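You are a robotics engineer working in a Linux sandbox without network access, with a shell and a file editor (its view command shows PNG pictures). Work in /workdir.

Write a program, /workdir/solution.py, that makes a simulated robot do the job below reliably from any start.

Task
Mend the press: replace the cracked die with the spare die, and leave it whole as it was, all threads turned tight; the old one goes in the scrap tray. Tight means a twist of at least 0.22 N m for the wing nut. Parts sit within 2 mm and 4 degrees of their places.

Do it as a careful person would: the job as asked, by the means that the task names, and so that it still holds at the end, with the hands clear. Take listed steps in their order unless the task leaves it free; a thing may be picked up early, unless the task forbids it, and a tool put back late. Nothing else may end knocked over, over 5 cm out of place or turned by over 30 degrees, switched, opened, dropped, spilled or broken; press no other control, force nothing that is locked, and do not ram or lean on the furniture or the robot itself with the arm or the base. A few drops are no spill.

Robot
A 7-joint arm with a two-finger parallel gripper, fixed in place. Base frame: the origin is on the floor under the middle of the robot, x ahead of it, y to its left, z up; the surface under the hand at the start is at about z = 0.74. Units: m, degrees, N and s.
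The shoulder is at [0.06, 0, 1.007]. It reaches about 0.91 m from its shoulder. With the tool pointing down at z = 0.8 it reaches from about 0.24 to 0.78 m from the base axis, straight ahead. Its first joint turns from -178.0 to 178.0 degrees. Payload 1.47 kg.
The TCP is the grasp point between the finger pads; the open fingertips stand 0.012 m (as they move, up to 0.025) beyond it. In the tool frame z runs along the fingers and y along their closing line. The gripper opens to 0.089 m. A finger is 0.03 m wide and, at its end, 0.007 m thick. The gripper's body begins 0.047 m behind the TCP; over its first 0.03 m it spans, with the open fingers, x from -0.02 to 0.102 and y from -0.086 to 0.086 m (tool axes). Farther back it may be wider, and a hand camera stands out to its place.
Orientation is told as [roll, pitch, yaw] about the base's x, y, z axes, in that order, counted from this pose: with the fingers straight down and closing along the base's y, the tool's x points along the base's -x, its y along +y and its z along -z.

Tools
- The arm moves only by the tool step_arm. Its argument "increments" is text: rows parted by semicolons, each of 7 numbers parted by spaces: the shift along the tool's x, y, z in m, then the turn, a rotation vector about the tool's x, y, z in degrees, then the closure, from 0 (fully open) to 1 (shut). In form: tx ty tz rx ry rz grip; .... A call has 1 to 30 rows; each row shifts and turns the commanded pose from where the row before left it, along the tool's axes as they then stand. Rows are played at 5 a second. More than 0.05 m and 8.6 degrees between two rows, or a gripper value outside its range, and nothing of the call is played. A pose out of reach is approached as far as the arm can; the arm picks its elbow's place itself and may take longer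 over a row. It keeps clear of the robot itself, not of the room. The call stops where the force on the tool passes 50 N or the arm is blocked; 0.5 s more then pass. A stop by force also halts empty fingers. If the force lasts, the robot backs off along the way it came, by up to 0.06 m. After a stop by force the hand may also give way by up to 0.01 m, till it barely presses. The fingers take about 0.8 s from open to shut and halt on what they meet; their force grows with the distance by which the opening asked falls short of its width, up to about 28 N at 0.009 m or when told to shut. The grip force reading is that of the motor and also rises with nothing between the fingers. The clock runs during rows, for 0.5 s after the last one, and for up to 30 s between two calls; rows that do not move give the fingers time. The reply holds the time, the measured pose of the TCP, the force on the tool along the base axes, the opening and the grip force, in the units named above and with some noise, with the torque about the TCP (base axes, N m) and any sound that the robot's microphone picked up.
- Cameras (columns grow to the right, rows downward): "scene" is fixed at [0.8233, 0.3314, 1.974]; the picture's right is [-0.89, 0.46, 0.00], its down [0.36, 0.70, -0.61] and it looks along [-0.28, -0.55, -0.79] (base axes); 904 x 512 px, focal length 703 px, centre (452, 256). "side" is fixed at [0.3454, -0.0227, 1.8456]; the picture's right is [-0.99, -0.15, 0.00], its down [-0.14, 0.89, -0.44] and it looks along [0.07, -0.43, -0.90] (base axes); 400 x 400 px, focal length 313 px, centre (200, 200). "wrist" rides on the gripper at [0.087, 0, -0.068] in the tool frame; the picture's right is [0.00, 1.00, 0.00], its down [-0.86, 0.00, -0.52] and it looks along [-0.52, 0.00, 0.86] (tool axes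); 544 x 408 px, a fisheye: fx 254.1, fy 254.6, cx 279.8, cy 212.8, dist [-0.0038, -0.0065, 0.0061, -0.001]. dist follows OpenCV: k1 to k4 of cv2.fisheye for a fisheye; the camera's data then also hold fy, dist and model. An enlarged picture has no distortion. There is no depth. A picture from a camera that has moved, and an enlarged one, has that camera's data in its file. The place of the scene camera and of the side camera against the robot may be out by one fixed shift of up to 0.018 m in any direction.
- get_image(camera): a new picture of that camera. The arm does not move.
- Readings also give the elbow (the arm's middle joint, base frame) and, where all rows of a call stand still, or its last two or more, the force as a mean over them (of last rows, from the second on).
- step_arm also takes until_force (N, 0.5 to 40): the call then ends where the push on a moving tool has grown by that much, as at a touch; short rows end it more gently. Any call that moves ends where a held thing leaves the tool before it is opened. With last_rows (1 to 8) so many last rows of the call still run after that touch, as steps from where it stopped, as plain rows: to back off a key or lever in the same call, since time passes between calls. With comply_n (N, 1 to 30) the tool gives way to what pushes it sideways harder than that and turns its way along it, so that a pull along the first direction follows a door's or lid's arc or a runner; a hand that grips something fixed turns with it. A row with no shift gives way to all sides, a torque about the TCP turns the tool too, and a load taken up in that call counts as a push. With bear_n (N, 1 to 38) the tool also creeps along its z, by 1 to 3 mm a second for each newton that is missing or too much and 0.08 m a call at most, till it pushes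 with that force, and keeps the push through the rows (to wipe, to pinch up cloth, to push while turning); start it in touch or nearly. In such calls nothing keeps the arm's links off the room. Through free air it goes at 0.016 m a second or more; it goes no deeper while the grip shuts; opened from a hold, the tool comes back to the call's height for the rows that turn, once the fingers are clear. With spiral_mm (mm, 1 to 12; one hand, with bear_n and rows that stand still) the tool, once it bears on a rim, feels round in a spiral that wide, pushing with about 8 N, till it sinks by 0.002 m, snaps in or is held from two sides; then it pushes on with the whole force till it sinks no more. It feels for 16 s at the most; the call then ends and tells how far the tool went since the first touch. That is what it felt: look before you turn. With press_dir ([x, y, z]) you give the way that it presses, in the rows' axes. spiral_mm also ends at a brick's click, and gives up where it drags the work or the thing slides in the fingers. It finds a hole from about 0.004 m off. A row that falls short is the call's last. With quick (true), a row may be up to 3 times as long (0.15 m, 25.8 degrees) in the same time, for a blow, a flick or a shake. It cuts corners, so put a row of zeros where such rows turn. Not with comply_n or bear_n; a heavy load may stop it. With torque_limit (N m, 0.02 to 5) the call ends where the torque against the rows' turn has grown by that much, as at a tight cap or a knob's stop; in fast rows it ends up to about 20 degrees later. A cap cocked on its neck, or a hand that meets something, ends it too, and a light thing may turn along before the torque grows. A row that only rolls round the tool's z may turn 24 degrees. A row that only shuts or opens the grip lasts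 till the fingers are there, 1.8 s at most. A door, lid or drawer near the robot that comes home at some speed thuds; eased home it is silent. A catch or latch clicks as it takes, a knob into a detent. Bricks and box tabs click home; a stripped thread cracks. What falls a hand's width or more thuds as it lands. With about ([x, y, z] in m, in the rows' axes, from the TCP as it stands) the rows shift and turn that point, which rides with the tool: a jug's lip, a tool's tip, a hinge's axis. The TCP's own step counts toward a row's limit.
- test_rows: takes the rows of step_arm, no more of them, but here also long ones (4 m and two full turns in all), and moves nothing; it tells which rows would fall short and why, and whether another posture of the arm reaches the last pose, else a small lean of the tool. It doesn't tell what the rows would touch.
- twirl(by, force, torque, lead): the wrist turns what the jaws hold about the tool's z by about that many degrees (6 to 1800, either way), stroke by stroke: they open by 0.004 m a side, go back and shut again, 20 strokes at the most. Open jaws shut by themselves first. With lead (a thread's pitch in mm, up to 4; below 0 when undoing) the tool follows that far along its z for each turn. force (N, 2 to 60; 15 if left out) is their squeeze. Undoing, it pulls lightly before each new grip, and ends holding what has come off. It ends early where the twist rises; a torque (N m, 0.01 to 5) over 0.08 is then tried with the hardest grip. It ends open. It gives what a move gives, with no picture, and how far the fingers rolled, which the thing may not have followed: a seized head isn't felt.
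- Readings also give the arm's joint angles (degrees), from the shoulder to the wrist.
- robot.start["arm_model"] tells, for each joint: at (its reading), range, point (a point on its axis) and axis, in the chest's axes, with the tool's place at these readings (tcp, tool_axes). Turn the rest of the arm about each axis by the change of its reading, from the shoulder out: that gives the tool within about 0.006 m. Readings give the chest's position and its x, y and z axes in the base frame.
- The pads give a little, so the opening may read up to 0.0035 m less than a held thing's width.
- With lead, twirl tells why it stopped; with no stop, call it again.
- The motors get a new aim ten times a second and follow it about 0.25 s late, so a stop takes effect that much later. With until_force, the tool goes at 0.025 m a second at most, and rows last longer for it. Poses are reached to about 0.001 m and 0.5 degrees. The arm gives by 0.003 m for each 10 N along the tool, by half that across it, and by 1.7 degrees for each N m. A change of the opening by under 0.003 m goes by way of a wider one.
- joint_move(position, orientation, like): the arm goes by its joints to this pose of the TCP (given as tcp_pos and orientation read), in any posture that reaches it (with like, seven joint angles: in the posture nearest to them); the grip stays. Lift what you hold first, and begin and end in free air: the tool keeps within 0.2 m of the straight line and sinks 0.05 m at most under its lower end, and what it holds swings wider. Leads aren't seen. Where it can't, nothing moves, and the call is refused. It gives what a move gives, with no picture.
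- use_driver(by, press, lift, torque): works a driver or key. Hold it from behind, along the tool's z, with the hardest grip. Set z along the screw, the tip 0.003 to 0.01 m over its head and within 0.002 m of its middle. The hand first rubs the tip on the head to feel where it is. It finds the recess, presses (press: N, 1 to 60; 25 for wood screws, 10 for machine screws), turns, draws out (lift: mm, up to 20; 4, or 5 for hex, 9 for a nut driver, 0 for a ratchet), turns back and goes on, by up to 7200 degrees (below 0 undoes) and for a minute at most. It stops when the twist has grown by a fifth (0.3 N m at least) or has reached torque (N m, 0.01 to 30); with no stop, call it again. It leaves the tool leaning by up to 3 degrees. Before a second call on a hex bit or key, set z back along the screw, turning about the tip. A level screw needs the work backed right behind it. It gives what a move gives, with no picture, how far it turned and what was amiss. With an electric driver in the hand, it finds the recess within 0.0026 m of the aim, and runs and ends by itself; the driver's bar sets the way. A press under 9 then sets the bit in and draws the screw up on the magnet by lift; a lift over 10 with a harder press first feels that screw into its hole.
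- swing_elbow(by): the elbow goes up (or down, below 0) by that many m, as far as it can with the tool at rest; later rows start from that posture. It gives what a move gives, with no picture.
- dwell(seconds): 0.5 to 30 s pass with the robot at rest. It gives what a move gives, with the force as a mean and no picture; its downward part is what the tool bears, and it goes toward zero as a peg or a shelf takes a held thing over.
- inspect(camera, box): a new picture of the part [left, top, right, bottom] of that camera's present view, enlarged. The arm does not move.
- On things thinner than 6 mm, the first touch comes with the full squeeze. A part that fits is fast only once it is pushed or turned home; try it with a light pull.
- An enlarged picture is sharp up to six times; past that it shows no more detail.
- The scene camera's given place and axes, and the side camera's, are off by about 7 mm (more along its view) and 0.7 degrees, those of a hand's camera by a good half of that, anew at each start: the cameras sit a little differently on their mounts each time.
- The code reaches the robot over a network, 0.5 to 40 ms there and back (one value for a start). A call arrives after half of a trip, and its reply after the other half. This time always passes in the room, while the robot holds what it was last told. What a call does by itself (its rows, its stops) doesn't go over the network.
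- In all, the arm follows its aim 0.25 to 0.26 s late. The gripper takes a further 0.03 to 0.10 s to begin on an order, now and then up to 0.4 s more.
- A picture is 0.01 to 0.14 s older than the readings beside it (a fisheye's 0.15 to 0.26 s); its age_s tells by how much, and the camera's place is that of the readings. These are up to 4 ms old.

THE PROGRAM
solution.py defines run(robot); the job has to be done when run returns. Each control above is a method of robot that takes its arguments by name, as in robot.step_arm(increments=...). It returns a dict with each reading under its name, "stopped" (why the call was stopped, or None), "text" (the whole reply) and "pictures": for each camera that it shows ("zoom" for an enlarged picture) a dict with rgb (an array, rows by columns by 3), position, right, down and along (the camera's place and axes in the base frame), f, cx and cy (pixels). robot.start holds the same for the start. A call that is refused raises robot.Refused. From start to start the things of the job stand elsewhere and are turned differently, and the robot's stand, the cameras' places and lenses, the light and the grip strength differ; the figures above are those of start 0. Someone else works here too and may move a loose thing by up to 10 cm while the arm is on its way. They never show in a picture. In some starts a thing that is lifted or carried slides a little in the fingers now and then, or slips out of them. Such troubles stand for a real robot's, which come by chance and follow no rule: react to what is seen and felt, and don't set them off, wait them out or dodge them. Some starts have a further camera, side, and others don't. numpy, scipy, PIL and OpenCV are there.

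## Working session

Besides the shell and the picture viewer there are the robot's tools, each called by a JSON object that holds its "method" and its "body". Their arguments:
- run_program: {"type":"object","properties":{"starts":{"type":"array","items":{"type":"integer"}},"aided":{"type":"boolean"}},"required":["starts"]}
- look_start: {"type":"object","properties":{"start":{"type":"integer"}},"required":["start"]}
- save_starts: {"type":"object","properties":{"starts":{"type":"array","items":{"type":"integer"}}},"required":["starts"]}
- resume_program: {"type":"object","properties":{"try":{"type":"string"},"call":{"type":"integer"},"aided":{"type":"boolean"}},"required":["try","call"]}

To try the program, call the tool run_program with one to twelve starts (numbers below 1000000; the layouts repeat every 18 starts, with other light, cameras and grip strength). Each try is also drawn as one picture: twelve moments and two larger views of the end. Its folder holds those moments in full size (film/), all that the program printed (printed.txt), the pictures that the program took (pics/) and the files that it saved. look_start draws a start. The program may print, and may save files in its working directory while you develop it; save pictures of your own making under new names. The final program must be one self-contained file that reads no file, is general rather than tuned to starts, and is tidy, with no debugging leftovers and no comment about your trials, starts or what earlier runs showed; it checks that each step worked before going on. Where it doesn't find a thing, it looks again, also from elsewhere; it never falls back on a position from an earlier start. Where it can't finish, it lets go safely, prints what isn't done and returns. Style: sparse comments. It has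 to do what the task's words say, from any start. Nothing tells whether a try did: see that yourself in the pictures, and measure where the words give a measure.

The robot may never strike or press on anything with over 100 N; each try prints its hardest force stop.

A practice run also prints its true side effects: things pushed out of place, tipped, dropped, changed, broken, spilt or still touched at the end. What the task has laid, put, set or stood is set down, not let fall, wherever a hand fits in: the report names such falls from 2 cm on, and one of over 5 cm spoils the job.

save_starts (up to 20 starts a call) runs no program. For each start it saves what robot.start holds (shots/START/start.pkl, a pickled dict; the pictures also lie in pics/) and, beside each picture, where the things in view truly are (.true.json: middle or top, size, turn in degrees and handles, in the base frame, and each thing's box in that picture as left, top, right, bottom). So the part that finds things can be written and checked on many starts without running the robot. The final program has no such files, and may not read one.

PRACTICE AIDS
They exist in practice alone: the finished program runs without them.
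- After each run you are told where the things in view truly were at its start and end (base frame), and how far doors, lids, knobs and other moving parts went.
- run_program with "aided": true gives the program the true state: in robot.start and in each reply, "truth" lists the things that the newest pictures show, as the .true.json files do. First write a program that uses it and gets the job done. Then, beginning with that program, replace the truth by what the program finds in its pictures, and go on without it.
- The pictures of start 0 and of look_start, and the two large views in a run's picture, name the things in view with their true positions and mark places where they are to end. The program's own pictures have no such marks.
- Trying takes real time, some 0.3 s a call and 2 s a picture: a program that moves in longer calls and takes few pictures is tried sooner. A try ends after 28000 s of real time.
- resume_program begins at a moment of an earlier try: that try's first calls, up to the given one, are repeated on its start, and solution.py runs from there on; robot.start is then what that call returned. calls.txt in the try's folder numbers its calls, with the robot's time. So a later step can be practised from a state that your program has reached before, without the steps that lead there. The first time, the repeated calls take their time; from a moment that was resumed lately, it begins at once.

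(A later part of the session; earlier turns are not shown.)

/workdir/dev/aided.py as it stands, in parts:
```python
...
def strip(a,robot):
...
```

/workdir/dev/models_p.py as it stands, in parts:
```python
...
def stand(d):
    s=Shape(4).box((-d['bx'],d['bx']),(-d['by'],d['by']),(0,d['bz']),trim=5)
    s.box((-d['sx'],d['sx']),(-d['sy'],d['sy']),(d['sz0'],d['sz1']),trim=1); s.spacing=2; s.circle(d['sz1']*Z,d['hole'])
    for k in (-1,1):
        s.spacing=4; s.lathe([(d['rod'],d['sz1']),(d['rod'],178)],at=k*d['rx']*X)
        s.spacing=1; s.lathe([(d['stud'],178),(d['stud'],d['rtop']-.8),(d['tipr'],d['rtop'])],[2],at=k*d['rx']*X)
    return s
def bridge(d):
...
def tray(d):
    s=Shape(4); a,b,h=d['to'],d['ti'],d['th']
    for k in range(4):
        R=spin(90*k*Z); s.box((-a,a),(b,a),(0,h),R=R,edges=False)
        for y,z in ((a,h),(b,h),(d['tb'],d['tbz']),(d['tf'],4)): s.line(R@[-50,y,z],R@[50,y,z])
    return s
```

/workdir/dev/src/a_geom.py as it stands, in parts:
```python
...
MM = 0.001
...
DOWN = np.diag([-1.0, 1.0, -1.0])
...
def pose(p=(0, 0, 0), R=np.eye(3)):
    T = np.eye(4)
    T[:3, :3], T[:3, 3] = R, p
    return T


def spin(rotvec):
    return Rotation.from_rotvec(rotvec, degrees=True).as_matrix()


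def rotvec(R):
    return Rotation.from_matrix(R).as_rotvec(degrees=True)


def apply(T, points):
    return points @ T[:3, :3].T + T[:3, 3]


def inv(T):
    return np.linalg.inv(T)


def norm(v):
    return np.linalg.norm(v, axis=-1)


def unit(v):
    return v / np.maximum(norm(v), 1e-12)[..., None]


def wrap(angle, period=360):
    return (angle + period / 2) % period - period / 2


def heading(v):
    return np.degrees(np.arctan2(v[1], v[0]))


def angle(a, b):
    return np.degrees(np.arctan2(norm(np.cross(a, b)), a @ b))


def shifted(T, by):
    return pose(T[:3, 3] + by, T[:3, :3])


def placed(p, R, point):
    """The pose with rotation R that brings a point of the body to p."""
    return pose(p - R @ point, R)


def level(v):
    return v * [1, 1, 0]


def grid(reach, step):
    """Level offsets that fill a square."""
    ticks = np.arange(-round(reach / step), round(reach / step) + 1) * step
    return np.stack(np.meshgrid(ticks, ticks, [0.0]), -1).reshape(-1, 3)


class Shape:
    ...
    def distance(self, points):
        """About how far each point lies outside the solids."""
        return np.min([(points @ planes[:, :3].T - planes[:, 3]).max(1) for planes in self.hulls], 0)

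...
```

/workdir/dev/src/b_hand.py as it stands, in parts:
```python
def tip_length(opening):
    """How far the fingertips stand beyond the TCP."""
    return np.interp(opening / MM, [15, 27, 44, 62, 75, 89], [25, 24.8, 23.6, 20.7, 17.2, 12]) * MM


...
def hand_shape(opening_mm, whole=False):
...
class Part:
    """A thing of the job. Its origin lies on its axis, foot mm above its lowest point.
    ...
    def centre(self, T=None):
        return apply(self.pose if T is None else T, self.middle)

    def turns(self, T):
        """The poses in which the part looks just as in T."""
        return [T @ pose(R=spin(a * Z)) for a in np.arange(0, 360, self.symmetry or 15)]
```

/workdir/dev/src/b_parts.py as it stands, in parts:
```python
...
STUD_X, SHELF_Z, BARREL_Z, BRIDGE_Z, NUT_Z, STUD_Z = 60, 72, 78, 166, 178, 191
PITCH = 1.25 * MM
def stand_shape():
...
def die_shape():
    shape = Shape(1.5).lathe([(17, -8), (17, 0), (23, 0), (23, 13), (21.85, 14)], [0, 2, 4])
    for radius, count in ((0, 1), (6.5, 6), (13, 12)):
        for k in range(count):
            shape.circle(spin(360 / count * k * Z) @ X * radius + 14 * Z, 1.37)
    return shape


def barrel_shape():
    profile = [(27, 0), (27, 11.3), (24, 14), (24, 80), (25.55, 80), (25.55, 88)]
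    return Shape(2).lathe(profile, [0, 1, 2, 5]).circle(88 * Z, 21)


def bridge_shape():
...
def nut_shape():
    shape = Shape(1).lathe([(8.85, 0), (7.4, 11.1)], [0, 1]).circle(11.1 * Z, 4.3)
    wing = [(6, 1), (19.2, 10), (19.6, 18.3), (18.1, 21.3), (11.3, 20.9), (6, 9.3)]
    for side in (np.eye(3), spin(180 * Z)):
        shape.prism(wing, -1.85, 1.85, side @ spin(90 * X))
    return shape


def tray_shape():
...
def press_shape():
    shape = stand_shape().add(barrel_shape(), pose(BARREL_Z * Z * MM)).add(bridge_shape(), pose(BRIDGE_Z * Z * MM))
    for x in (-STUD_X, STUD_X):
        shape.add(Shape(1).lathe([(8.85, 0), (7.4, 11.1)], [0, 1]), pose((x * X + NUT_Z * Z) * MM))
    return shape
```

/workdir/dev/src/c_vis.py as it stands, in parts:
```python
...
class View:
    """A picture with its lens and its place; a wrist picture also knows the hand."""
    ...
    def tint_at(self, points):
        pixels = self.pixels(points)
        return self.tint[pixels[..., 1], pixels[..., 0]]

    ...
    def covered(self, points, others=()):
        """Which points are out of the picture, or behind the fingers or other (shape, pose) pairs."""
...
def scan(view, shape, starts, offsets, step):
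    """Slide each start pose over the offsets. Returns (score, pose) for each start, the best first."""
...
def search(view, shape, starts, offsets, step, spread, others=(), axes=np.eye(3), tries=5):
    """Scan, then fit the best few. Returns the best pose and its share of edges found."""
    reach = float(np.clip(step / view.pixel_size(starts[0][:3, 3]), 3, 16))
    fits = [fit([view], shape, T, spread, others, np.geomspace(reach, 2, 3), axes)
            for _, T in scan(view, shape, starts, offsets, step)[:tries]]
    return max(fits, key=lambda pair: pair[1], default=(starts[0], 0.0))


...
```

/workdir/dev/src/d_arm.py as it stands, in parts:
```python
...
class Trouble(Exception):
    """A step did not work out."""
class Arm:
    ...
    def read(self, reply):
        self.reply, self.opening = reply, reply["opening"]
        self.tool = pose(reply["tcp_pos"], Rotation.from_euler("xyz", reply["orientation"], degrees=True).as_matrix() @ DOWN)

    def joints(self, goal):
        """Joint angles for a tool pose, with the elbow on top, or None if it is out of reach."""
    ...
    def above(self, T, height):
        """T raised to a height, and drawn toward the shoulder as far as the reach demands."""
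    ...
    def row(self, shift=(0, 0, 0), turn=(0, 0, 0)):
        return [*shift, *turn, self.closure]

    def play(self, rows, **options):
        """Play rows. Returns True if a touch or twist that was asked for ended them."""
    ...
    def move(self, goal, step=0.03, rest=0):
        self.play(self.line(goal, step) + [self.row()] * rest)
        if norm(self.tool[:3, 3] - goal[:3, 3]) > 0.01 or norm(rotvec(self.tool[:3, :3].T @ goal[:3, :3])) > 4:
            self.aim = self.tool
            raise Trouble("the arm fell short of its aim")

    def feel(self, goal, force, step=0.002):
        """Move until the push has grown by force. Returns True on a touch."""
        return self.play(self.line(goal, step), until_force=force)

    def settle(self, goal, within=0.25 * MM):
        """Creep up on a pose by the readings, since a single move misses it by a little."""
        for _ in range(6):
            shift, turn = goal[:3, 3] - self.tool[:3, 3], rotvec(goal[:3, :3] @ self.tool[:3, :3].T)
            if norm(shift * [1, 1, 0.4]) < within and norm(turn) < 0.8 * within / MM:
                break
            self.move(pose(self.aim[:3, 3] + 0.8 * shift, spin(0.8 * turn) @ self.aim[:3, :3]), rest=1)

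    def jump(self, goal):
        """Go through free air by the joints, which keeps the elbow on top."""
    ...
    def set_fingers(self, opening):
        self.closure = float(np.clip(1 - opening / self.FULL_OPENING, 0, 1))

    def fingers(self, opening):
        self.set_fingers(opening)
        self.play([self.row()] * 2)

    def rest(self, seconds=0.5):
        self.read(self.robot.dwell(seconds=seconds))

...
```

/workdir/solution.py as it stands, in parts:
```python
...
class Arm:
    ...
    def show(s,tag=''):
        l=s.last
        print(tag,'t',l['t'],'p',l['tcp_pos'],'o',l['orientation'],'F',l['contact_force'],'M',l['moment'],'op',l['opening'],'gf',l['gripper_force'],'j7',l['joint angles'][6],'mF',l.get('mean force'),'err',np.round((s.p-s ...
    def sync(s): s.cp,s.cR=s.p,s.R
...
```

```bash
cd /workdir/dev && cat > src/e_cell.py <<'EOF'

# ------------------------------------------------------------ the work place

TABLE_HEIGHT = 0.74
SEEN = 0.5
STANDING = (6, 6, 0.3, 0.2, 0.2, 8)
LOOSE = (4, 4, 4, 4, 4, 8)
GRIPPED = (4, 1, 4, 2, 8, 4)


def peaks(values, points, apart, least, count):
    """The points with the highest values, kept apart from each other."""
    found = []
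    while len(found) < count and values.max() > least:
        found.append(points[values.argmax()])
        values = values * (norm(points - found[-1]) > apart)
    return found


def smooth(values, cells):
    side = round(len(values) ** 0.5)
    return cv2.blur(np.float32(values).reshape(side, side), (cells, cells)).ravel()


class Cell:
    """Knows where things are, and looks for them."""

    def __init__(self, robot):
        self.robot, self.arm, self.table = robot, Arm(robot), TABLE_HEIGHT
        die, nut = die_shape(), nut_shape()
        self.stand, self.tray = Part("press", stand_shape(), 180), Part("scrap tray", tray_shape(), 90)
        self.cracked, self.spare = (Part(name, die, 60, [(8, None, 46, 4.8)], (0, 0, SHELF_Z), 8)
                                    for name in ("cracked die", "spare die"))
        self.barrel = Part("barrel", barrel_shape(), 0, [(84, None, 51, 18)], (0, 0, BARREL_Z), 8)
        self.bridge = Part("bridge", bridge_shape(), 180, [(70, X, 18, 9)], (0, 0, BRIDGE_Z), 25)
        self.nuts = [Part(name, nut, 180, [(18, Y, 4, 3.5)], (x, 0, NUT_Z), 13)
                     for name, x in (("first wing nut", -STUD_X), ("second wing nut", STUD_X))]
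        self.mounted = [self.cracked, self.barrel, self.bridge, *self.nuts]
        self.parts = [self.stand, self.tray, self.spare, *self.mounted]
        self.held = self.in_hand = self.wood = None
        self.survey = []

    def others(self, *parts):
        return [(p.shape, p.pose) for p in self.parts if p not in parts and p.pose is not None]

    def seat(self, part):
        return self.stand.pose @ part.seat

    def on_table(self, p):
        return level(p) + self.table * Z

    def travel(self, goal):
        """Go to a tool pose, over the top of everything unless it is close by."""
        arm = self.arm
        if norm(level(goal[:3, 3] - arm.aim[:3, 3])) > 0.02 or norm(rotvec(goal[:3, :3].T @ arm.aim[:3, :3])) > 12:
            top = max([self.table + 0.2] + [apply(T, shape.skin)[:, 2].max() for shape, T in self.others(self.held)])
            below = 0.025 if self.held is None else norm(apply(self.in_hand, self.held.shape.skin) * [0.4, 0.4, 1]).max()
            start, end = (arm.above(T, top + below + 0.025) for T in (arm.aim, goal))
            if end is None:
                raise Trouble("a place is out of reach")
            if start is not None and start[2, 3] > arm.aim[2, 3] + MM:
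                arm.move(start)
            arm.jump(end)
        arm.move(goal, rest=1)

    def view_from(self, target, distance, roll=0, tilt=0, side=0, slant=14):
        """Bring the camera to a distance from the target, with the last joint at about roll."""
        arm = self.arm
        R = spin((heading(target - arm.shoulder) + 180 - roll) * Z) @ DOWN @ spin(tilt * Y)
        eye = target - distance * R @ spin(-slant * Y) @ Z + side * R[:, 1]
        goal = arm.above(placed(eye, R, arm.mount[:3, 3]), self.table + 0.295)
        if goal is None:
            raise Trouble("a viewpoint is out of reach")
        self.travel(goal)

    def look_at(self, *parts, margin=0.01):
        if self.held:
            self.held.pose = self.arm.tool @ self.in_hand
        points = np.vstack([apply(part.pose, part.shape.skin[::3]) for part in parts])
        return self.arm.look(np.vstack([points + margin * way for way in (X, -X, Y, -Y)]))

    # The press and the camera's mount

    def green_spots(self, views):
        points = self.on_table(self.arm.shoulder) + 0.03 * Z + grid(0.8, 0.01)
        green = sum((view.tint_at(points)[:, :2].sum(1) < -0.5) & ~view.covered(points) for view in views)
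        return peaks(smooth(green, 13) * (norm(level(points - self.arm.shoulder)) < 0.8), points, 0.12, 0.15, 3)

    def press_guesses(self):
        arm, start = self.arm, self.robot.start["pictures"]
        yield from self.green_spots([arm.wide] + [View(start[name]) for name in start if name != "wrist"])
        first = heading(arm.wide.tool[:3, 3] - arm.shoulder)
        for way in np.clip(first + np.array([0, 45, -45, 90, -90, 135]), -110, 110):
            self.view_from(self.on_table(arm.shoulder) + spin(way * Z) @ X * 0.5, 0.5)
            yield from self.green_spots([arm.look()])

    def find_press(self):
        press = press_shape()
        for guess in self.press_guesses():
            self.view_from(self.on_table(guess), 0.45)
            view = self.arm.look()
            starts = [pose(self.on_table(guess), spin(yaw * Z)) for yaw in range(0, 180, 5)]
            T, score = search(view, press, starts, grid(0.07, 0.004), 0.004, (10, 10, 10, 0.5, 0.5, 5))
            if score > 0.35 and self.calibrate(press, pose(T[:3, 3], spin(heading(T[:3, 0]) * Z)), view):
                return
        raise Trouble("the press was not found")

    def calibrate(self, press, T, first):
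        """Fit the press and the mount of the camera together, in views from all round."""
        arm, wide, close = self.arm, [first], []
        for roll, tilt, side in ((-120, 0, 0.04), (0, 25, -0.04), (120, 0, -0.03)):
            self.view_from(T[:3, 3] + 0.12 * Z, 0.29, roll, tilt, side, 26)
            wide.append(arm.look())
            close.append(arm.look(apply(T, press.skin)))
        spread, mount_spread = (20, 20, 20, 0.03, 0.03, 5), (8, 8, 8, 0.6, 0.6, 0.6)
        T, _ = fit(wide, press, T, spread, reaches=(14, 9, 6, 3), mount_spread=mount_spread)
        for view in close:
            view.camera = view.tool @ inv(first.tool) @ first.camera
        T, score = fit(close, press, T, spread, reaches=(6, 4, 2.5, 2), mount_spread=mount_spread)
        if score < 0.55:
            return False
        arm.mount = inv(close[0].tool) @ close[0].camera
        self.table, self.stand.pose = T[2, 3], pose(T[:3, 3], spin(heading(T[:3, 0]) * Z))
        for part in self.mounted:
            part.pose = self.seat(part)
        for view in wide:
            view.camera = view.tool @ arm.mount
        ring = T[:3, 3] + grid(0.22, 0.01)
        self.wood = np.median(np.vstack([view.tint_at(ring[~view.covered(ring, self.others())]) for view in wide]), 0)
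        for view in wide:
            self.remember(view)
        return True

    # Free room

    def bare(self, tint):
        off = tint - self.wood
        return np.all((off > [-0.045, -0.18, -0.7]) & (off < [0.045, 0.3, 0.5]), -1)

    def remember(self, view):
        """Keep a wide view with the pixels whose rays are free down to the table or a known thing."""
        free = np.uint8(self.bare(view.tint))
        for shape, T in self.others():
            cv2.fillConvexPoly(free, cv2.convexHull(np.int32(view.pixels(apply(T, shape.skin)))), 1)
        self.survey.append((view, cv2.medianBlur(free, 7) > 0))

    def unseen(self, points):
        """Which points no view has shown to be free air."""
        unseen = np.ones(len(points), bool)
        for view, free in self.survey:
            pixels = view.pixels(points)
            unseen &= ~free[pixels[:, 1], pixels[:, 0]] | (pixels % (view.size - 1) == 0).any(1)
        return unseen

    def free_spots(self, part, count):
        """Places on the table near the press that leave room round the part."""
        points = self.on_table(self.stand.pose[:3, 3]) + grid(0.45, 0.01)
        table = np.any([self.bare(view.tint_at(points)) & ~view.covered(points) for view, _ in self.survey], 0)
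        gap = np.ones(len(points))
        for other in self.parts:
            if other is not part and other.pose is not None:
                outline = cv2.convexHull(np.float32(apply(other.pose, other.shape.skin)[:, :2] / MM))
                away = -np.array([cv2.pointPolygonTest(outline, tuple(p / MM), True) for p in points[:, :2]]) * MM
                table |= away < 0.03
                gap = np.minimum(gap, away - (0.03 if other in (self.stand, self.tray, self.spare) else 0))
        side = round(len(points) ** 0.5)
        edge = cv2.distanceTransform(np.uint8(smooth(table, 5) > 0.6).reshape(side, side), cv2.DIST_L2, 5).ravel() * 0.01
        size, out = norm(level(part.shape.skin)).max(), norm(level(points - self.arm.shoulder))
        worth = (1 - norm(level(points - self.stand.pose[:3, 3])) - 3 * np.maximum(0.05 + size - gap, 0)
                 - 2 * np.maximum(0.09 + size - edge, 0) - 2 * np.maximum(out - 0.58, 0))
        return peaks(worth * (np.minimum(gap, edge) > size + 0.01) * (out > 0.3) * (out < 0.66), points, 0.04, 0, count)

    # Single things

    def sight(self, part, view=None, spread=STANDING):
        """Measure a thing close to where it should be. Returns whether it is there."""
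        view, others = view or self.look_at(part), self.others(part)
        T, score = fit([view], part.shape, part.pose, spread, others)
        if score < 0.7:
            starts = [placed(part.centre(), spin(yaw * Z) @ part.pose[:3, :3], part.middle)
                      for yaw in (np.arange(-30, 31, 6) if part.symmetry else [0])]
            T, score = max((T, score), search(view, part.shape, starts, grid(0.012, 0.001), 0.0015, spread, others),
                           key=lambda pair: pair[1])
        if score < SEEN:
            return False
        if part is self.stand:
            T = pose(self.on_table(T[:3, 3]), spin(heading(T[:3, 0]) * Z))
            for other in self.mounted:
                other.pose = T @ inv(part.pose) @ other.pose
        part.pose = T
        return True

    def sight_held(self, view):
        """Measure how the held part sits in the fingers."""
        part, axes = self.held, view.tool[:3, :3]
        others, start = self.others(part), view.tool @ self.in_hand
        T, score = fit([view], part.shape, start, GRIPPED, others, axes=axes)
        if score < 0.65:
            pads = apply(view.tool, 0.016 * Z)
            starts = [placed(pads, spin(a * axes[:, 1]), pads) @ start for a in range(-32, 33, 4)]
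            offsets = grid(0.012, 0.001)[:, [0, 2, 1]] @ axes.T
            T, score = max((T, score), search(view, part.shape, starts, offsets, 0.0015, GRIPPED, others, axes),
                           key=lambda pair: pair[1])
        if score < 0.4:
            raise Trouble(f"the {part.name} is not seen in the fingers")
        part.pose, self.in_hand = T, inv(view.tool) @ T

    def resting_poses(self, part, p, step):
        count = 1 if not part.symmetry else int(np.radians(part.symmetry) * part.radius / step / 2) + 1
        return [pose(self.on_table(p) + part.foot * Z, spin(part.symmetry * i / count * Z)) for i in range(count)]

    def likely_places(self, part, view, around, reach):
        """Where in a wide view something unknown looks most like the part."""
        points = self.on_table(around) + 0.01 * Z + grid(reach, 0.004)
        seen, bare = ~view.covered(points, self.others(part)), self.bare(view.tint_at(points))
        odd = smooth(smooth(seen & ~bare, 3) > 0.8, 9) * (smooth(seen & bare, 41) > 0.35)
        found = []
        for p in peaks(odd, points, 0.05, 0.1, 25):
            found += scan(view, part.shape, self.resting_poses(part, p, 0.005), grid(0.025 + part.radius / 3, 0.003), 0.003)[:1]
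        return sorted(found, key=lambda pair: -pair[0])

    def find(self, part, around):
        """Look for a thing from above, first near a place and then all round the press."""
        part.pose, arm, press = None, self.arm, self.stand.pose[:3, 3]
        earlier = sum((self.likely_places(part, view, around, 0.45)[:1] for view, _ in self.survey[:4]), [])
        targets = [T[:3, 3] for score, T in sorted(earlier, key=lambda pair: -pair[0])[:1] if around is press]
        targets += [around, around] + [press + spin(way * Z) @ X * 0.22 for way in range(0, 360, 60)]
        for target, roll in zip(targets, [0, 100, -100] * 3):
            self.view_from(self.on_table(target), 0.42, roll)
            wide = arm.look()
            for score, T in self.likely_places(part, wide, target, 0.3)[:3]:
                view = arm.look(part.centre(T) + grid(part.radius + 0.02, part.radius + 0.02))
                starts = self.resting_poses(part, T[:3, 3], 0.002)
                T, score = search(view, part.shape, starts, grid(0.02, 0.0015), 0.002, STANDING, self.others(part))
                if score > SEEN:
                    part.pose = T
                    return self.remember(wide)
        raise Trouble(f"the {part.name} was not found")

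EOF
cat > src/f_job.py <<'EOF'

# ------------------------------------------------------------------ the job

FINGER_ROOM = 0.018
TWIST = 0.32


class Job(Cell):

    # Choosing grasps

    def grasps(self, part):
        """Ways to grip the part where it is, as (cost, tool pose, width)."""
        R = part.pose[:3, :3]
        for height, axis, width, depth in part.holds:
            contact = apply(part.pose, height * MM * Z)
            first = R[:, 0] if abs(R[2, 2]) > 0.98 else unit(np.cross(R[:, 2], Z))
            lines = [spin(a * R[:, 2]) @ first for a in np.arange(0, 360, 7.5)] if axis is None else [R @ axis, -R @ axis]
            for line, tilt, share in product(lines, range(-60, 61, 15), (1, 0.5)):
                if abs(line[2]) < 0.1:
                    ahead = unit(np.cross(line, -Z))
                    axes = np.array([ahead, line, np.cross(ahead, line)]).T @ spin(tilt * Y)
                    tool = placed(contact, axes, (tip_length(width * MM) - share * depth * MM) * Z)
                    yield (tilt / 6) ** 2 + 40 * (1 - share), tool, width * MM

    def risk(self, tool, width, part):
        """What speaks against the hand being at this pose; infinite if it cannot be there."""
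        q = self.arm.joints(tool)
        if q is None or self.arm.joints(shifted(tool, 0.04 * Z)) is None:
            return np.inf
        risk = (q[6] / 130) ** 2
        for opening in (width, width + FINGER_ROOM):
            hand = hand_shape(round(opening / MM), True)
            skin = apply(tool, hand.skin)
            if skin[:, 2].min() < self.table + 1.5 * MM:
                return np.inf
            for shape, T in self.others(part):
                if norm(level(T[:3, 3] - tool[:3, 3])) < 0.3:
                    points = apply(T, shape.skin)
                    room = hand.distance(apply(inv(tool), points))
                    if min(room.min(), shape.distance(apply(inv(T), skin)).min()) < 1.5 * MM:
                        return np.inf
                    risk += max(0, 3 - room[points[:, 2] > skin[:, 2].min()].min(initial=1) / 0.005) ** 2
        return risk + 8 * self.unseen(skin[skin[:, 2] < self.table + 0.28]).mean()

    def choose(self, part, grasps, places):
        """The best grasp from which one of the places can be reached, with that place."""
        known = {}

        def risk(tool, width):
            key = (*np.round(tool[:3].ravel() * 200), width)
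            if key not in known:
                known[key] = self.risk(tool, width, part)
            return known[key]

        options = []
        for (cost, tool, width), (extra, place) in product(grasps, places):
            there = tool if place is None else place @ inv(part.pose) @ tool
            if angle(there[:3, 2], -Z) < 62:
                options.append((cost + extra + (angle(there[:3, 2], -Z) / 6) ** 2, tool, width, place, there))
        best, choice = np.inf, None
        for cost, tool, width, place, there in sorted(options, key=lambda option: option[0]):
            if cost >= best:
                break
            if part is not self.held:
                cost += risk(tool, width)
            if cost < best and cost + risk(there, width) < best:
                best, choice = cost + risk(there, width), (tool, width, place)
        return choice

    def seats(self, part):
        if part in self.nuts:
            return [(0, self.seat(part) @ pose(R=spin(yaw * Z))) for yaw in range(0, 360, 30)]
        return [(0 if i == 0 or part is self.spare else 10, T) for i, T in enumerate(part.turns(self.seat(part)))]

    def parking(self, part):
        return [(i / 2, pose(spot + part.foot * Z, spin(yaw * Z)))
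                for i, spot in enumerate(self.free_spots(part, 8)) for yaw in range(0, 360, 30)]

    # Picking up and putting down

    def hover(self, tool, part, gap=0.025):
        """The tool pose lifted until the fingertips are clear of the part."""
        top = apply(part.pose, part.shape.skin)[:, 2].max()
        return shifted(tool, (top + gap + 0.025 - tool[2, 3]) * Z)

    def check_grip(self):
        if not -4 * MM < self.arm.opening - self.width < 2.5 * MM or self.arm.opening < 1.5 * MM:
            raise Trouble("the fingers do not hold what they should")

    def grip(self, part, places=((0, None),)):
        """Close the fingers on the part. Returns the place that this grasp suits, if any."""
        arm = self.arm
        for _ in range(5):
            choice = self.choose(part, self.grasps(part), places) or self.choose(part, self.grasps(part), [(0, None)])
            if choice is None:
                raise Trouble(f"there is no way to grip the {part.name}")
            tool, self.width, place = choice
            arm.fingers(self.width + FINGER_ROOM)
            self.travel(self.hover(tool, part))
            before = part.pose
            if not self.sight(part):
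                self.find(part, part.pose[:3, 3])
            elif norm(part.pose[:3, 3] - before[:3, 3]) < 0.004:
                break
        else:
            raise Trouble(f"the {part.name} does not stay put")
        tool = part.pose @ inv(before) @ tool
        arm.move(shifted(tool, (arm.aim[2, 3] - tool[2, 3]) * Z))
        if arm.feel(tool, 5, 0.005):
            raise Trouble(f"the fingers met something on the way to the {part.name}")
        arm.settle(tool, 0.4 * MM)
        arm.fingers(0)
        self.check_grip()
        self.held, self.in_hand = part, inv(arm.tool) @ part.pose
        self.in_hand[:3, 3] -= apply(self.in_hand, part.holds[0][0] * MM * Z)[1] * Y
        return place

    def lift(self):
        arm, part = self.arm, self.held
        rise = part.entry + 0.01 if part in self.mounted else 0.02
        if arm.feel(shifted(arm.aim, rise * Z), 14, 0.004):
            raise Trouble(f"the {part.name} does not come up")
        if part in self.mounted:
            self.mounted.remove(part)
        self.check_grip()

    def carry(self, place, gap):
        """Bring the held part to a height over a place."""
        self.travel(shifted(place, gap * Z) @ inv(self.in_hand))
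        self.check_grip()

    def release(self):
        arm, part = self.arm, self.held
        part.pose, self.held = arm.tool @ self.in_hand, None
        arm.fingers(self.width + FINGER_ROOM)
        arm.move(self.hover(arm.aim, part), 0.015, rest=1)

    def set_down(self, places):
        arm, part = self.arm, self.held
        part.pose = arm.tool @ self.in_hand
        choice = self.choose(part, [(0, arm.tool, self.width)], places)
        if choice is None:
            raise Trouble(f"there is no room to set the {part.name} down")
        place = choice[2]
        self.carry(place, 0.045)
        self.sight_held(self.look_at(part))
        if self.risk(place @ inv(self.in_hand), self.width, part) == np.inf:
            place = placed(part.centre(place), part.pose[:3, :3], part.middle)
        arm.move(shifted(place, 0.012 * Z) @ inv(self.in_hand))
        touched = arm.feel(shifted(place, -0.008 * Z) @ inv(self.in_hand), 2.5)
        if not touched or (arm.tool @ self.in_hand)[2, 3] > place[2, 3] + 0.006:
            raise Trouble(f"the {part.name} did not meet the ground where it should")
        self.release()
        if not self.sight(part):
            raise Trouble(f"the {part.name} does not stand where it was put")

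    def insert(self, place, short=0.0):
        """Lower the held part onto the press until it is within short of its seat."""
        arm, part = self.arm, self.held
        on_stand, gap = inv(self.stand.pose) @ place, part.entry
        self.carry(place, gap + 0.02)
        rings = [(0, 0), (0, 0)] + [(r, a) for r, n in ((0.5, 4), (0.9, 6)) for a in range(0, 360, 360 // n)]
        for i, (radius, way) in enumerate(rings):
            if i in (0, 1, 6):
                view = self.look_at(part, self.stand, margin=0)
                self.sight_held(view)
                if not self.sight(self.stand, view):
                    raise Trouble("the press is not seen")
            place = self.stand.pose @ on_stand
            tool = shifted(place, radius * MM * spin(way * Z) @ arm.tool[:3, 0]) @ inv(self.in_hand)
            if i == 0 and self.risk(shifted(tool, short * Z), self.width, part) == np.inf:
                raise Trouble(f"the {part.name} has slid in the fingers")
            arm.move(shifted(tool, max(gap + 0.002, arm.aim[2, 3] - tool[2, 3]) * Z))
            arm.move(shifted(tool, (gap + 0.002) * Z), 0.01, rest=1)
            arm.settle(shifted(tool, (gap + 0.002) * Z))
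            arm.feel(shifted(arm.aim, -(gap + 0.006) * Z), 3)
            self.check_grip()
            gap = arm.tool[2, 3] - tool[2, 3]
            if gap < short + 0.0015:
                return
            arm.move(shifted(arm.aim, 0.002 * Z), rest=1)
        raise Trouble(f"the {part.name} does not go in")

    # Threads

    def turn(self, degrees, pace=22.5, **options):
        """Turn the held nut along its thread; positive tightens."""
        arm, count = self.arm, int(np.ceil(abs(degrees) / pace))
        lead = 0 if "bear_n" in options else PITCH * degrees / 360
        stopped = arm.play([arm.row(lead / count * Z, degrees / count * Z)] * count, **options)
        self.held.pose = arm.tool @ self.in_hand
        return stopped

    def wrist_angle(self):
        return self.arm.reply["joint angles"][6]

    def swing_back(self, degrees):
        """Let go of the wings and take them again half a turn further round."""
        arm, nut = self.arm, self.held
        self.held = None
        arm.set_fingers(self.width + FINGER_ROOM)
        rows = [arm.row(), arm.row(-0.012 * Z), arm.row()] + [arm.row(turn=degrees / 8 * Z)] * 8
        arm.play(rows + [arm.row(), arm.row(0.006 * Z), arm.row(0.006 * Z)])
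        arm.set_fingers(0)
        arm.play([arm.row()])
        self.check_grip()
        self.held, nut.pose = nut, arm.tool @ self.in_hand

    def on_thread(self):
        """Pull lightly on the held nut."""
        arm = self.arm
        arm.play([arm.row(-0.004 * Z)] + [arm.row()] * 3)
        if arm.reply["mean force"][2] > -1.8:
            return False
        arm.play([arm.row(0.004 * Z)])
        return True

    def unscrew(self, nut):
        self.grip(nut)
        for _ in range(24):
            if self.wrist_angle() > -120:
                self.turn(-150 - self.wrist_angle())
                if nut.pose[2, 3] > self.seat(nut)[2, 3] + 0.005 and not self.on_thread():
                    return
            self.swing_back(180)
        raise Trouble(f"the {nut.name} does not come off")

    def height(self, nut):
        return nut.pose[2, 3] - self.seat(nut)[2, 3]

    def start_thread(self):
        for _ in range(4):
            self.turn(150 - self.wrist_angle(), 15, bear_n=4)
            if self.on_thread():
                return
            self.arm.feel(shifted(self.arm.aim, -0.007 * Z), 2)
            self.swing_back(-180)
        raise Trouble(f"the {self.held.name} does not take the thread")

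    def run_down(self, nut):
        """Turn the nut down until it is just short of the bridge."""
        self.release()
        self.mounted.append(nut)
        if not self.sight(nut, spread=(1, 1, 3, 0.3, 0.3, 8)):
            raise Trouble(f"the {nut.name} is not seen on its stud")
        left = 360 * (self.height(nut) - 0.4 * MM) / PITCH
        self.grip(nut)
        while left > 10:
            stroke = min(left, 150 - self.wrist_angle())
            if stroke > 10:
                if self.turn(stroke, torque_limit=0.2):
                    break
                left -= stroke
            if left > 10:
                self.swing_back(-180)
        self.release()
        self.sight(nut, spread=(1, 1, 3, 0.3, 0.3, 8))

    def tighten(self, nut):
        arm = self.arm
        self.grip(nut)
        for _ in range(60):
            if self.wrist_angle() > 140:
                self.swing_back(-180)
            self.turn(10, 2.5, torque_limit=0.25)
            twist = []
            for _ in range(3):
                arm.rest()
                twist.append(arm.reply["moment"][2])
            print("twist", round(self.wrist_angle()), np.round(twist, 2), round(self.height(nut) / MM, 2))
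            if np.mean(twist) > TWIST:
                break
        self.release()

    # Steps

    def take_off(self, part):
        if part in self.nuts:
            self.unscrew(part)
        else:
            self.grip(part)
        self.lift()
        self.set_down(self.parking(part))

    def scrap(self, part):
        self.grip(part)
        self.lift()
        self.set_down([(0, self.tray.pose @ pose((part.foot + 0.004) * Z, spin(yaw * Z))) for yaw in range(0, 360, 15)])

    def put_on(self, part):
        place = self.grip(part, self.seats(part))
        self.lift()
        if place is None:
            self.set_down(self.parking(part))
            return self.put_on(part)
        if part in self.nuts:
            self.insert(place, 0.0075)
            self.start_thread()
            return self.run_down(part)
        self.insert(place)
        self.release()
        self.mounted.append(part)
        if not self.sight(part, spread=LOOSE):
            raise Trouble(f"the {part.name} is not seen on the press")

    def survey_table(self):
        self.find_press()
        for part in (self.tray, self.spare):
            self.find(part, self.stand.pose[:3, 3])

    def steps(self):
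        return [(self.survey_table,), *[(self.take_off, part) for part in (*self.nuts, self.bridge, self.barrel)],
                (self.scrap, self.cracked), *[(self.put_on, part) for part in (self.spare, self.barrel, self.bridge, *self.nuts)],
                *[(self.tighten, nut) for nut in self.nuts * 2]]


def run(robot):
    job = Job(robot)
    for step, *parts in job.steps():
        step(*parts)
EOF
sed -i 's/earlier = sum((self.likely_places(part, view, around, 0.45)\[:1\] for view, _ in self.survey\[:4\]), \[\])/views = self.survey[:4] if np.allclose(around, press) else []\n        earlier = sum((self.likely_places(part, view, around, 0.45)[:1] for view, _ in views), [])/; s/\[:1\] if around is press\]/[:1]]/' src/e_cell.py
cat > hooks.py <<'EOF'


# ===== DEV HOOKS =====
import pickle, time, traceback, base64, zlib, io
np.set_printoptions(precision=2, suppress=True, linewidth=200)
LOG = open('log.txt', 'w', buffering=1)
class Dev: truth = []; calls = 0; t = 0; job = None; npic = 0; score = []
def log(*a): print(f'[{Dev.calls} {Dev.t:.0f}]', *a, file=LOG)
class Spy:
    def __init__(s, r): s.r, s.start, s.Refused = r, r.start, r.Refused
    def __getattr__(s, name):
        def call(**k):
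            Dev.calls += 1
            try: rep = getattr(s.r, name)(**k)
            except s.r.Refused as e: log('REFUSED', name, k, e); raise
            Dev.t = rep.get('t', Dev.t)
            if rep.get('truth') is not None: Dev.truth = rep['truth']
            if 'tcp_pos' in rep and name not in ('get_image', 'inspect'):
                o = {a: b for a, b in k.items() if a not in ('increments', 'like')}
                snd = rep['text'].split('1.0]]')[-1].strip().replace('\n', ' ')
                log('   .', name[:5], k.get('increments', '').count(';') + 1, o or '', rep['tcp_pos'], rep['orientation'], 'F', rep.get('mean force', rep['contact_force']), 'M', rep['moment'], 'op', rep['opening'], 'j', rep['joint angles'][2], rep['joint angles'][6], 'STOP ' + rep['stopped'] if rep['stopped'] else '', snd[-120:] if 'sound' in snd or 'heard' in snd else '')
                j = Dev.job
                if j and j.held and rep.get('truth'):
                    t = true_of(j.held, np.array(rep['tcp_pos']))
                    if t:
                        R = Rotation.from_euler('xyz', rep['orientation'], degrees=True).as_matrix() @ DOWN
                        e = R.T @ (np.array(t['centre']) - rep['tcp_pos']) - apply(j.in_hand, j.held.middle)
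                        if norm(e) > 0.002: log('      SLID', j.held.name, e * 1000, t['centre'], t['tilt'])
            return rep
        return call
NAMES = {'press': 'press stand', 'barrel': 'brass barrel', 'bridge': 'press bridge', 'first wing nut': 'wing nut', 'second wing nut': 'wing nut'}
def true_of(part, near):
    ts = [t for t in Dev.truth if t['name'] == NAMES.get(part.name, part.name) and 'centre' in t]
    return min(ts, key=lambda t: norm(np.array(t['centre']) - near), default=None)
def versus(part):
    if part.pose is None: return 'none'
    c = part.centre(); t = true_of(part, c); s = f'{c * 1000} yaw {heading(part.pose[:3, 0]):.1f} tilt {angle(part.pose[:3, 2], Z):.1f}'
    if t: s += f" | err {(c - t['centre']) * 1000} yaw {wrap(heading(part.pose[:3, 0]) - t['yaw'], part.symmetry or 360):.1f} truetilt {t['tilt']}"
    return s
def watch(cls, name, after=None, before=None):
    f = getattr(cls, name)
    def g(self, *a, **k):
        if before: before(self, *a, **k)
        t0 = time.process_time(); n = len(Dev.score); r = f(self, *a, **k)
        if after: log(name, *after(self, r, *a, **k), f'({time.process_time() - t0:.1f}s)', np.array(Dev.score[n:][:8]))
        return r
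    setattr(cls, name, g)
_fit = fit
def fit(*a, **k):
    r = _fit(*a, **k); Dev.score.append(r[1]); return r
_look = Arm.look
def look(self, points=None):
    v = _look(self, points); j = Dev.job
    with open('views.pkl', 'ab') as f:
        pickle.dump(dict(call=Dev.calls, lens={k: x for k, x in v.lens.items() if k != 'rgb'}, png=cv2.imencode('.png', v.rgb)[1], tool=v.tool, camera=v.camera, opening=v.opening, truth=Dev.truth, state=state(j, False)), f)
    return v
Arm.look = look
watch(Cell, 'sight', lambda s, r, p, *a, **k: (p.name, r, versus(p)))
watch(Cell, 'sight_held', lambda s, r, v: (s.held.name, versus(s.held), 'inhand', s.in_hand[:3, 3] * 1000, s.in_hand[:3, 2] * 57.3))
watch(Cell, 'find', lambda s, r, p, *a: (p.name, versus(p)))
watch(Cell, 'likely_places', lambda s, r, p, *a: (p.name, len(r), [(round(float(x), 2), np.round(T[:2, 3], 3).tolist()) for x, T in r[:3]]))
watch(Cell, 'calibrate', lambda s, r, *a: (r, versus(s.stand), 'mount', (inv(s.arm.nominal_mount) @ s.arm.mount)[:3, 3] * 1000, rotvec((inv(s.arm.nominal_mount) @ s.arm.mount)[:3, :3])))
watch(Cell, 'green_spots', lambda s, r, *a: (r,))
watch(Job, 'choose', lambda s, r, p, *a: (p.name, None if r is None else (round(heading(r[0][:3, 0])), round(angle(r[0][:3, 2], -Z)), None if r[2] is None else (r[2][:3, 3], round(heading(r[2][:3, 0]))))))
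watch(Arm, 'settle', lambda s, r, g, *a: ((s.tool[:3, 3] - g[:3, 3]) * 1000, rotvec(s.tool[:3, :3] @ g[:3, :3].T)))
def state(j, full=True):
    d = dict(poses=[p.pose for p in j.parts], mounted=[j.parts.index(p) for p in j.mounted], held=j.held and j.parts.index(j.held), in_hand=j.in_hand, wood=j.wood, table=j.table, width=getattr(j, 'width', 0),
             arm={k: getattr(j.arm, k) for k in ('aim', 'closure', 'mount', 'nominal_mount', 'model')})
    if full:
        d['survey'] = [({k: x for k, x in v.lens.items() if k != 'rgb'}, cv2.imencode('.jpg', v.rgb, [cv2.IMWRITE_JPEG_QUALITY, 90])[1], v.tool, v.camera, v.opening, cv2.imencode('.png', np.uint8(m))[1]) for v, m in j.survey]
    return d
def restore(j, d):
    for p, T in zip(j.parts, d['poses']): p.pose = T
    j.mounted = [j.parts[i] for i in d['mounted']]; j.held = d['held'] and j.parts[d['held']]
    j.in_hand, j.wood, j.table, j.width = d['in_hand'], d['wood'], d['table'], d['width']
    for k, x in d['arm'].items(): setattr(j.arm, k, x)
    j.survey = []
    for lens, jpg, tool, cam, op, m in d.get('survey', []):
        v = View({**lens, 'rgb': cv2.imdecode(jpg, 1)}, tool, op); v.camera = cam; j.survey.append((v, cv2.imdecode(m, 0) > 0))
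RESUME = None
ONLY = None
def dev_steps(job): return job.steps()
def run(robot):
    spy = Spy(robot); first = 0
    if RESUME:
        d = pickle.loads(zlib.decompress(base64.b85decode(RESUME))); first = d['step']; Dev.calls = d['calls']
        spy.start = {**robot.start, 'arm_model': d['arm']['model'], 'pictures': {'wrist': {**d['survey'][0][0], 'rgb': np.zeros((408, 544, 3), np.uint8)}}}
    job = Dev.job = Job(spy)
    if RESUME: restore(job, d)
    try:
        for i, (step, *parts) in list(enumerate(dev_steps(job)))[first:ONLY]:
            pickle.dump({**state(job), 'step': i, 'calls': Dev.calls}, open(f'state{i}.pkl', 'wb'))
            log('=====', i, step.__name__, *[p.name for p in parts])
            step(*parts)
        print('done', Dev.calls, Dev.t)
    except Exception as e:
        log(traceback.format_exc()); print('FAILED step', i, repr(e)[:200], Dev.calls, Dev.t)
EOF
cat > build.py <<'EOF'
# usage: build.py [final] [only=N] [resume=runs/x/stateK.pkl] [extra=file.py]
import sys,glob,pickle,zlib,base64
o=dict(a.split('=') if '=' in a else (a,1) for a in sys.argv[1:])
s=''.join(open('/workdir/dev/src/'+f).read().strip('\n')+'\n\n\n' for f in ['a_geom.py','b_parts.py','b_hand.py','c_vis.py','d_arm.py','e_cell.py','f_job.py']).rstrip('\n')+'\n'
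if 'final' not in o:
    s+=open('/workdir/dev/hooks.py').read()
    if 'only' in o: s+=f"ONLY = {o['only']}\n"
    if 'resume' in o:
        b=open(o['resume'],'rb').read(); print('resume at call',pickle.loads(b)['calls']); s+=f"RESUME = {base64.b85encode(zlib.compress(b))!r}\n"
    if 'extra' in o: s+=open(o['extra']).read()
open(o.get('out','/workdir/solution.py'),'w').write(s); compile(s,'s','exec')
EOF
python3 build.py only=1
```

```text
(no output)
```

{"method": "run_program", "body": {"starts": [18,25,30,32], "aided": true}}

```text
start 18: the program ran to its end; ended at 65 s after 23 calls; force stops 0; side effects: none; picture: runs/018_start18/film.png
truly, at the start (base frame, m): spare die middle [0.519, -0.54, 0.751], turned -83.0 degrees; brass barrel middle [0.332, -0.481, 0.862], turned -135.0 degrees; press bridge middle [0.332, -0.481, 0.936], turned -135.0 degrees; wing nut middle [0.375, -0.438, 0.929], turned -135.0 degrees; wing nut middle [0.29, -0.523, 0.929], turned -135.0 degrees; scrap tray top [0.173, -0.633, 0.744], turned -135.0 degrees; press stand middle [0.332, -0.481, 0.836], turned -135.0 degrees; scrap tray middle [0.173, -0.633, 0.755], turned -135.0 degrees
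truly, at the end (base frame, m): spare die middle [0.519, -0.54, 0.751], turned -83.0 degrees; brass barrel middle [0.332, -0.481, 0.862], turned -135.0 degrees; press bridge middle [0.332, -0.481, 0.936], turned -135.0 degrees; wing nut middle [0.375, -0.438, 0.929], turned -135.0 degrees; wing nut middle [0.29, -0.523, 0.929], turned -135.0 degrees; scrap tray top [0.173, -0.633, 0.744], turned -135.0 degrees; press stand middle [0.332, -0.481, 0.836], turned -135.0 degrees; leaflet middle [0.821, -0.451, 0.873], turned -146.0 degrees
done 23 64.5

start 25: the program ran to its end; ended at 69 s after 23 calls; force stops 0; side effects: none; picture: runs/018_start25/film.png
truly, at the start (base frame, m): spare die middle [0.442, 0.239, 0.751], turned -84.0 degrees; brass barrel middle [0.525, 0.045, 0.862], turned -90.0 degrees; press bridge middle [0.525, 0.045, 0.936], turned -90.0 degrees; wing nut middle [0.525, 0.105, 0.929], turned -90.0 degrees; wing nut middle [0.525, -0.015, 0.929], turned -90.0 degrees; scrap tray top [0.52, -0.175, 0.744], turned -90.0 degrees; press stand middle [0.525, 0.045, 0.836], turned -90.0 degrees
truly, at the end (base frame, m): spare die middle [0.442, 0.239, 0.751], turned -84.0 degrees; brass barrel middle [0.525, 0.045, 0.862], turned -90.0 degrees; press bridge middle [0.525, 0.045, 0.936], turned -90.0 degrees; wing nut middle [0.525, 0.105, 0.929], turned -90.0 degrees; wing nut middle [0.525, -0.015, 0.929], turned -90.0 degrees; scrap tray top [0.52, -0.175, 0.744], turned -90.0 degrees; press stand middle [0.525, 0.045, 0.836], turned -90.0 degrees
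done 23 68.4

start 30: the program ran to its end; ended at 69 s after 23 calls; force stops 0; side effects: none; picture: runs/018_start30/film.png
truly, at the start (base frame, m): spare die middle [0.626, -0.361, 0.751], turned -174.0 degrees; brass barrel middle [0.403, -0.41, 0.862], turned -135.0 degrees; press bridge middle [0.403, -0.41, 0.936], turned -135.0 degrees; wing nut middle [0.445, -0.368, 0.929], turned -135.0 degrees; wing nut middle [0.361, -0.453, 0.929], turned -135.0 degrees; cracked die middle [0.403, -0.41, 0.815], turned -135.0 degrees; scrap tray top [0.244, -0.562, 0.744], turned -135.0 degrees; press stand middle [0.403, -0.41, 0.836], turned -135.0 degrees
truly, at the end (base frame, m): spare die middle [0.626, -0.361, 0.751], turned -174.0 degrees; brass barrel middle [0.403, -0.41, 0.862], turned -135.0 degrees; press bridge middle [0.403, -0.41, 0.936], turned -135.0 degrees; wing nut middle [0.445, -0.368, 0.929], turned -135.0 degrees; wing nut middle [0.361, -0.453, 0.929], turned -135.0 degrees; cracked die middle [0.403, -0.41, 0.815], turned -135.0 degrees; scrap tray top [0.244, -0.562, 0.744], turned -135.0 degrees; press stand middle [0.403, -0.41, 0.836], turned -135.0 degrees; leaflet middle [0.887, -0.367, 0.873], turned -145.0 degrees
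done 23 68.0

start 32: the program ran to its end; ended at 76 s after 29 calls; force stops 0; side effects: none; picture: runs/018_start32/film.png
truly, at the start (base frame, m): spare die middle [0.517, -0.319, 0.751], turned 18.0 degrees; brass barrel middle [0.438, -0.446, 0.862], turned -135.0 degrees; press bridge middle [0.438, -0.446, 0.936], turned -135.0 degrees; wing nut middle [0.481, -0.403, 0.929], turned -135.0 degrees; wing nut middle [0.396, -0.488, 0.929], turned -135.0 degrees; scrap tray top [0.279, -0.598, 0.744], turned -135.0 degrees
truly, at the end (base frame, m): spare die middle [0.517, -0.319, 0.751], turned 18.0 degrees; brass barrel middle [0.438, -0.446, 0.862], turned -135.0 degrees; press bridge middle [0.438, -0.446, 0.936], turned -135.0 degrees; wing nut middle [0.481, -0.403, 0.929], turned -135.0 degrees; wing nut middle [0.396, -0.488, 0.929], turned -135.0 degrees; scrap tray top [0.279, -0.598, 0.744], turned -135.0 degrees; press stand middle [0.438, -0.446, 0.836], turned -135.0 degrees; leaflet middle [0.892, -0.404, 0.873], turned -118.0 degrees
done 29 75.0
```

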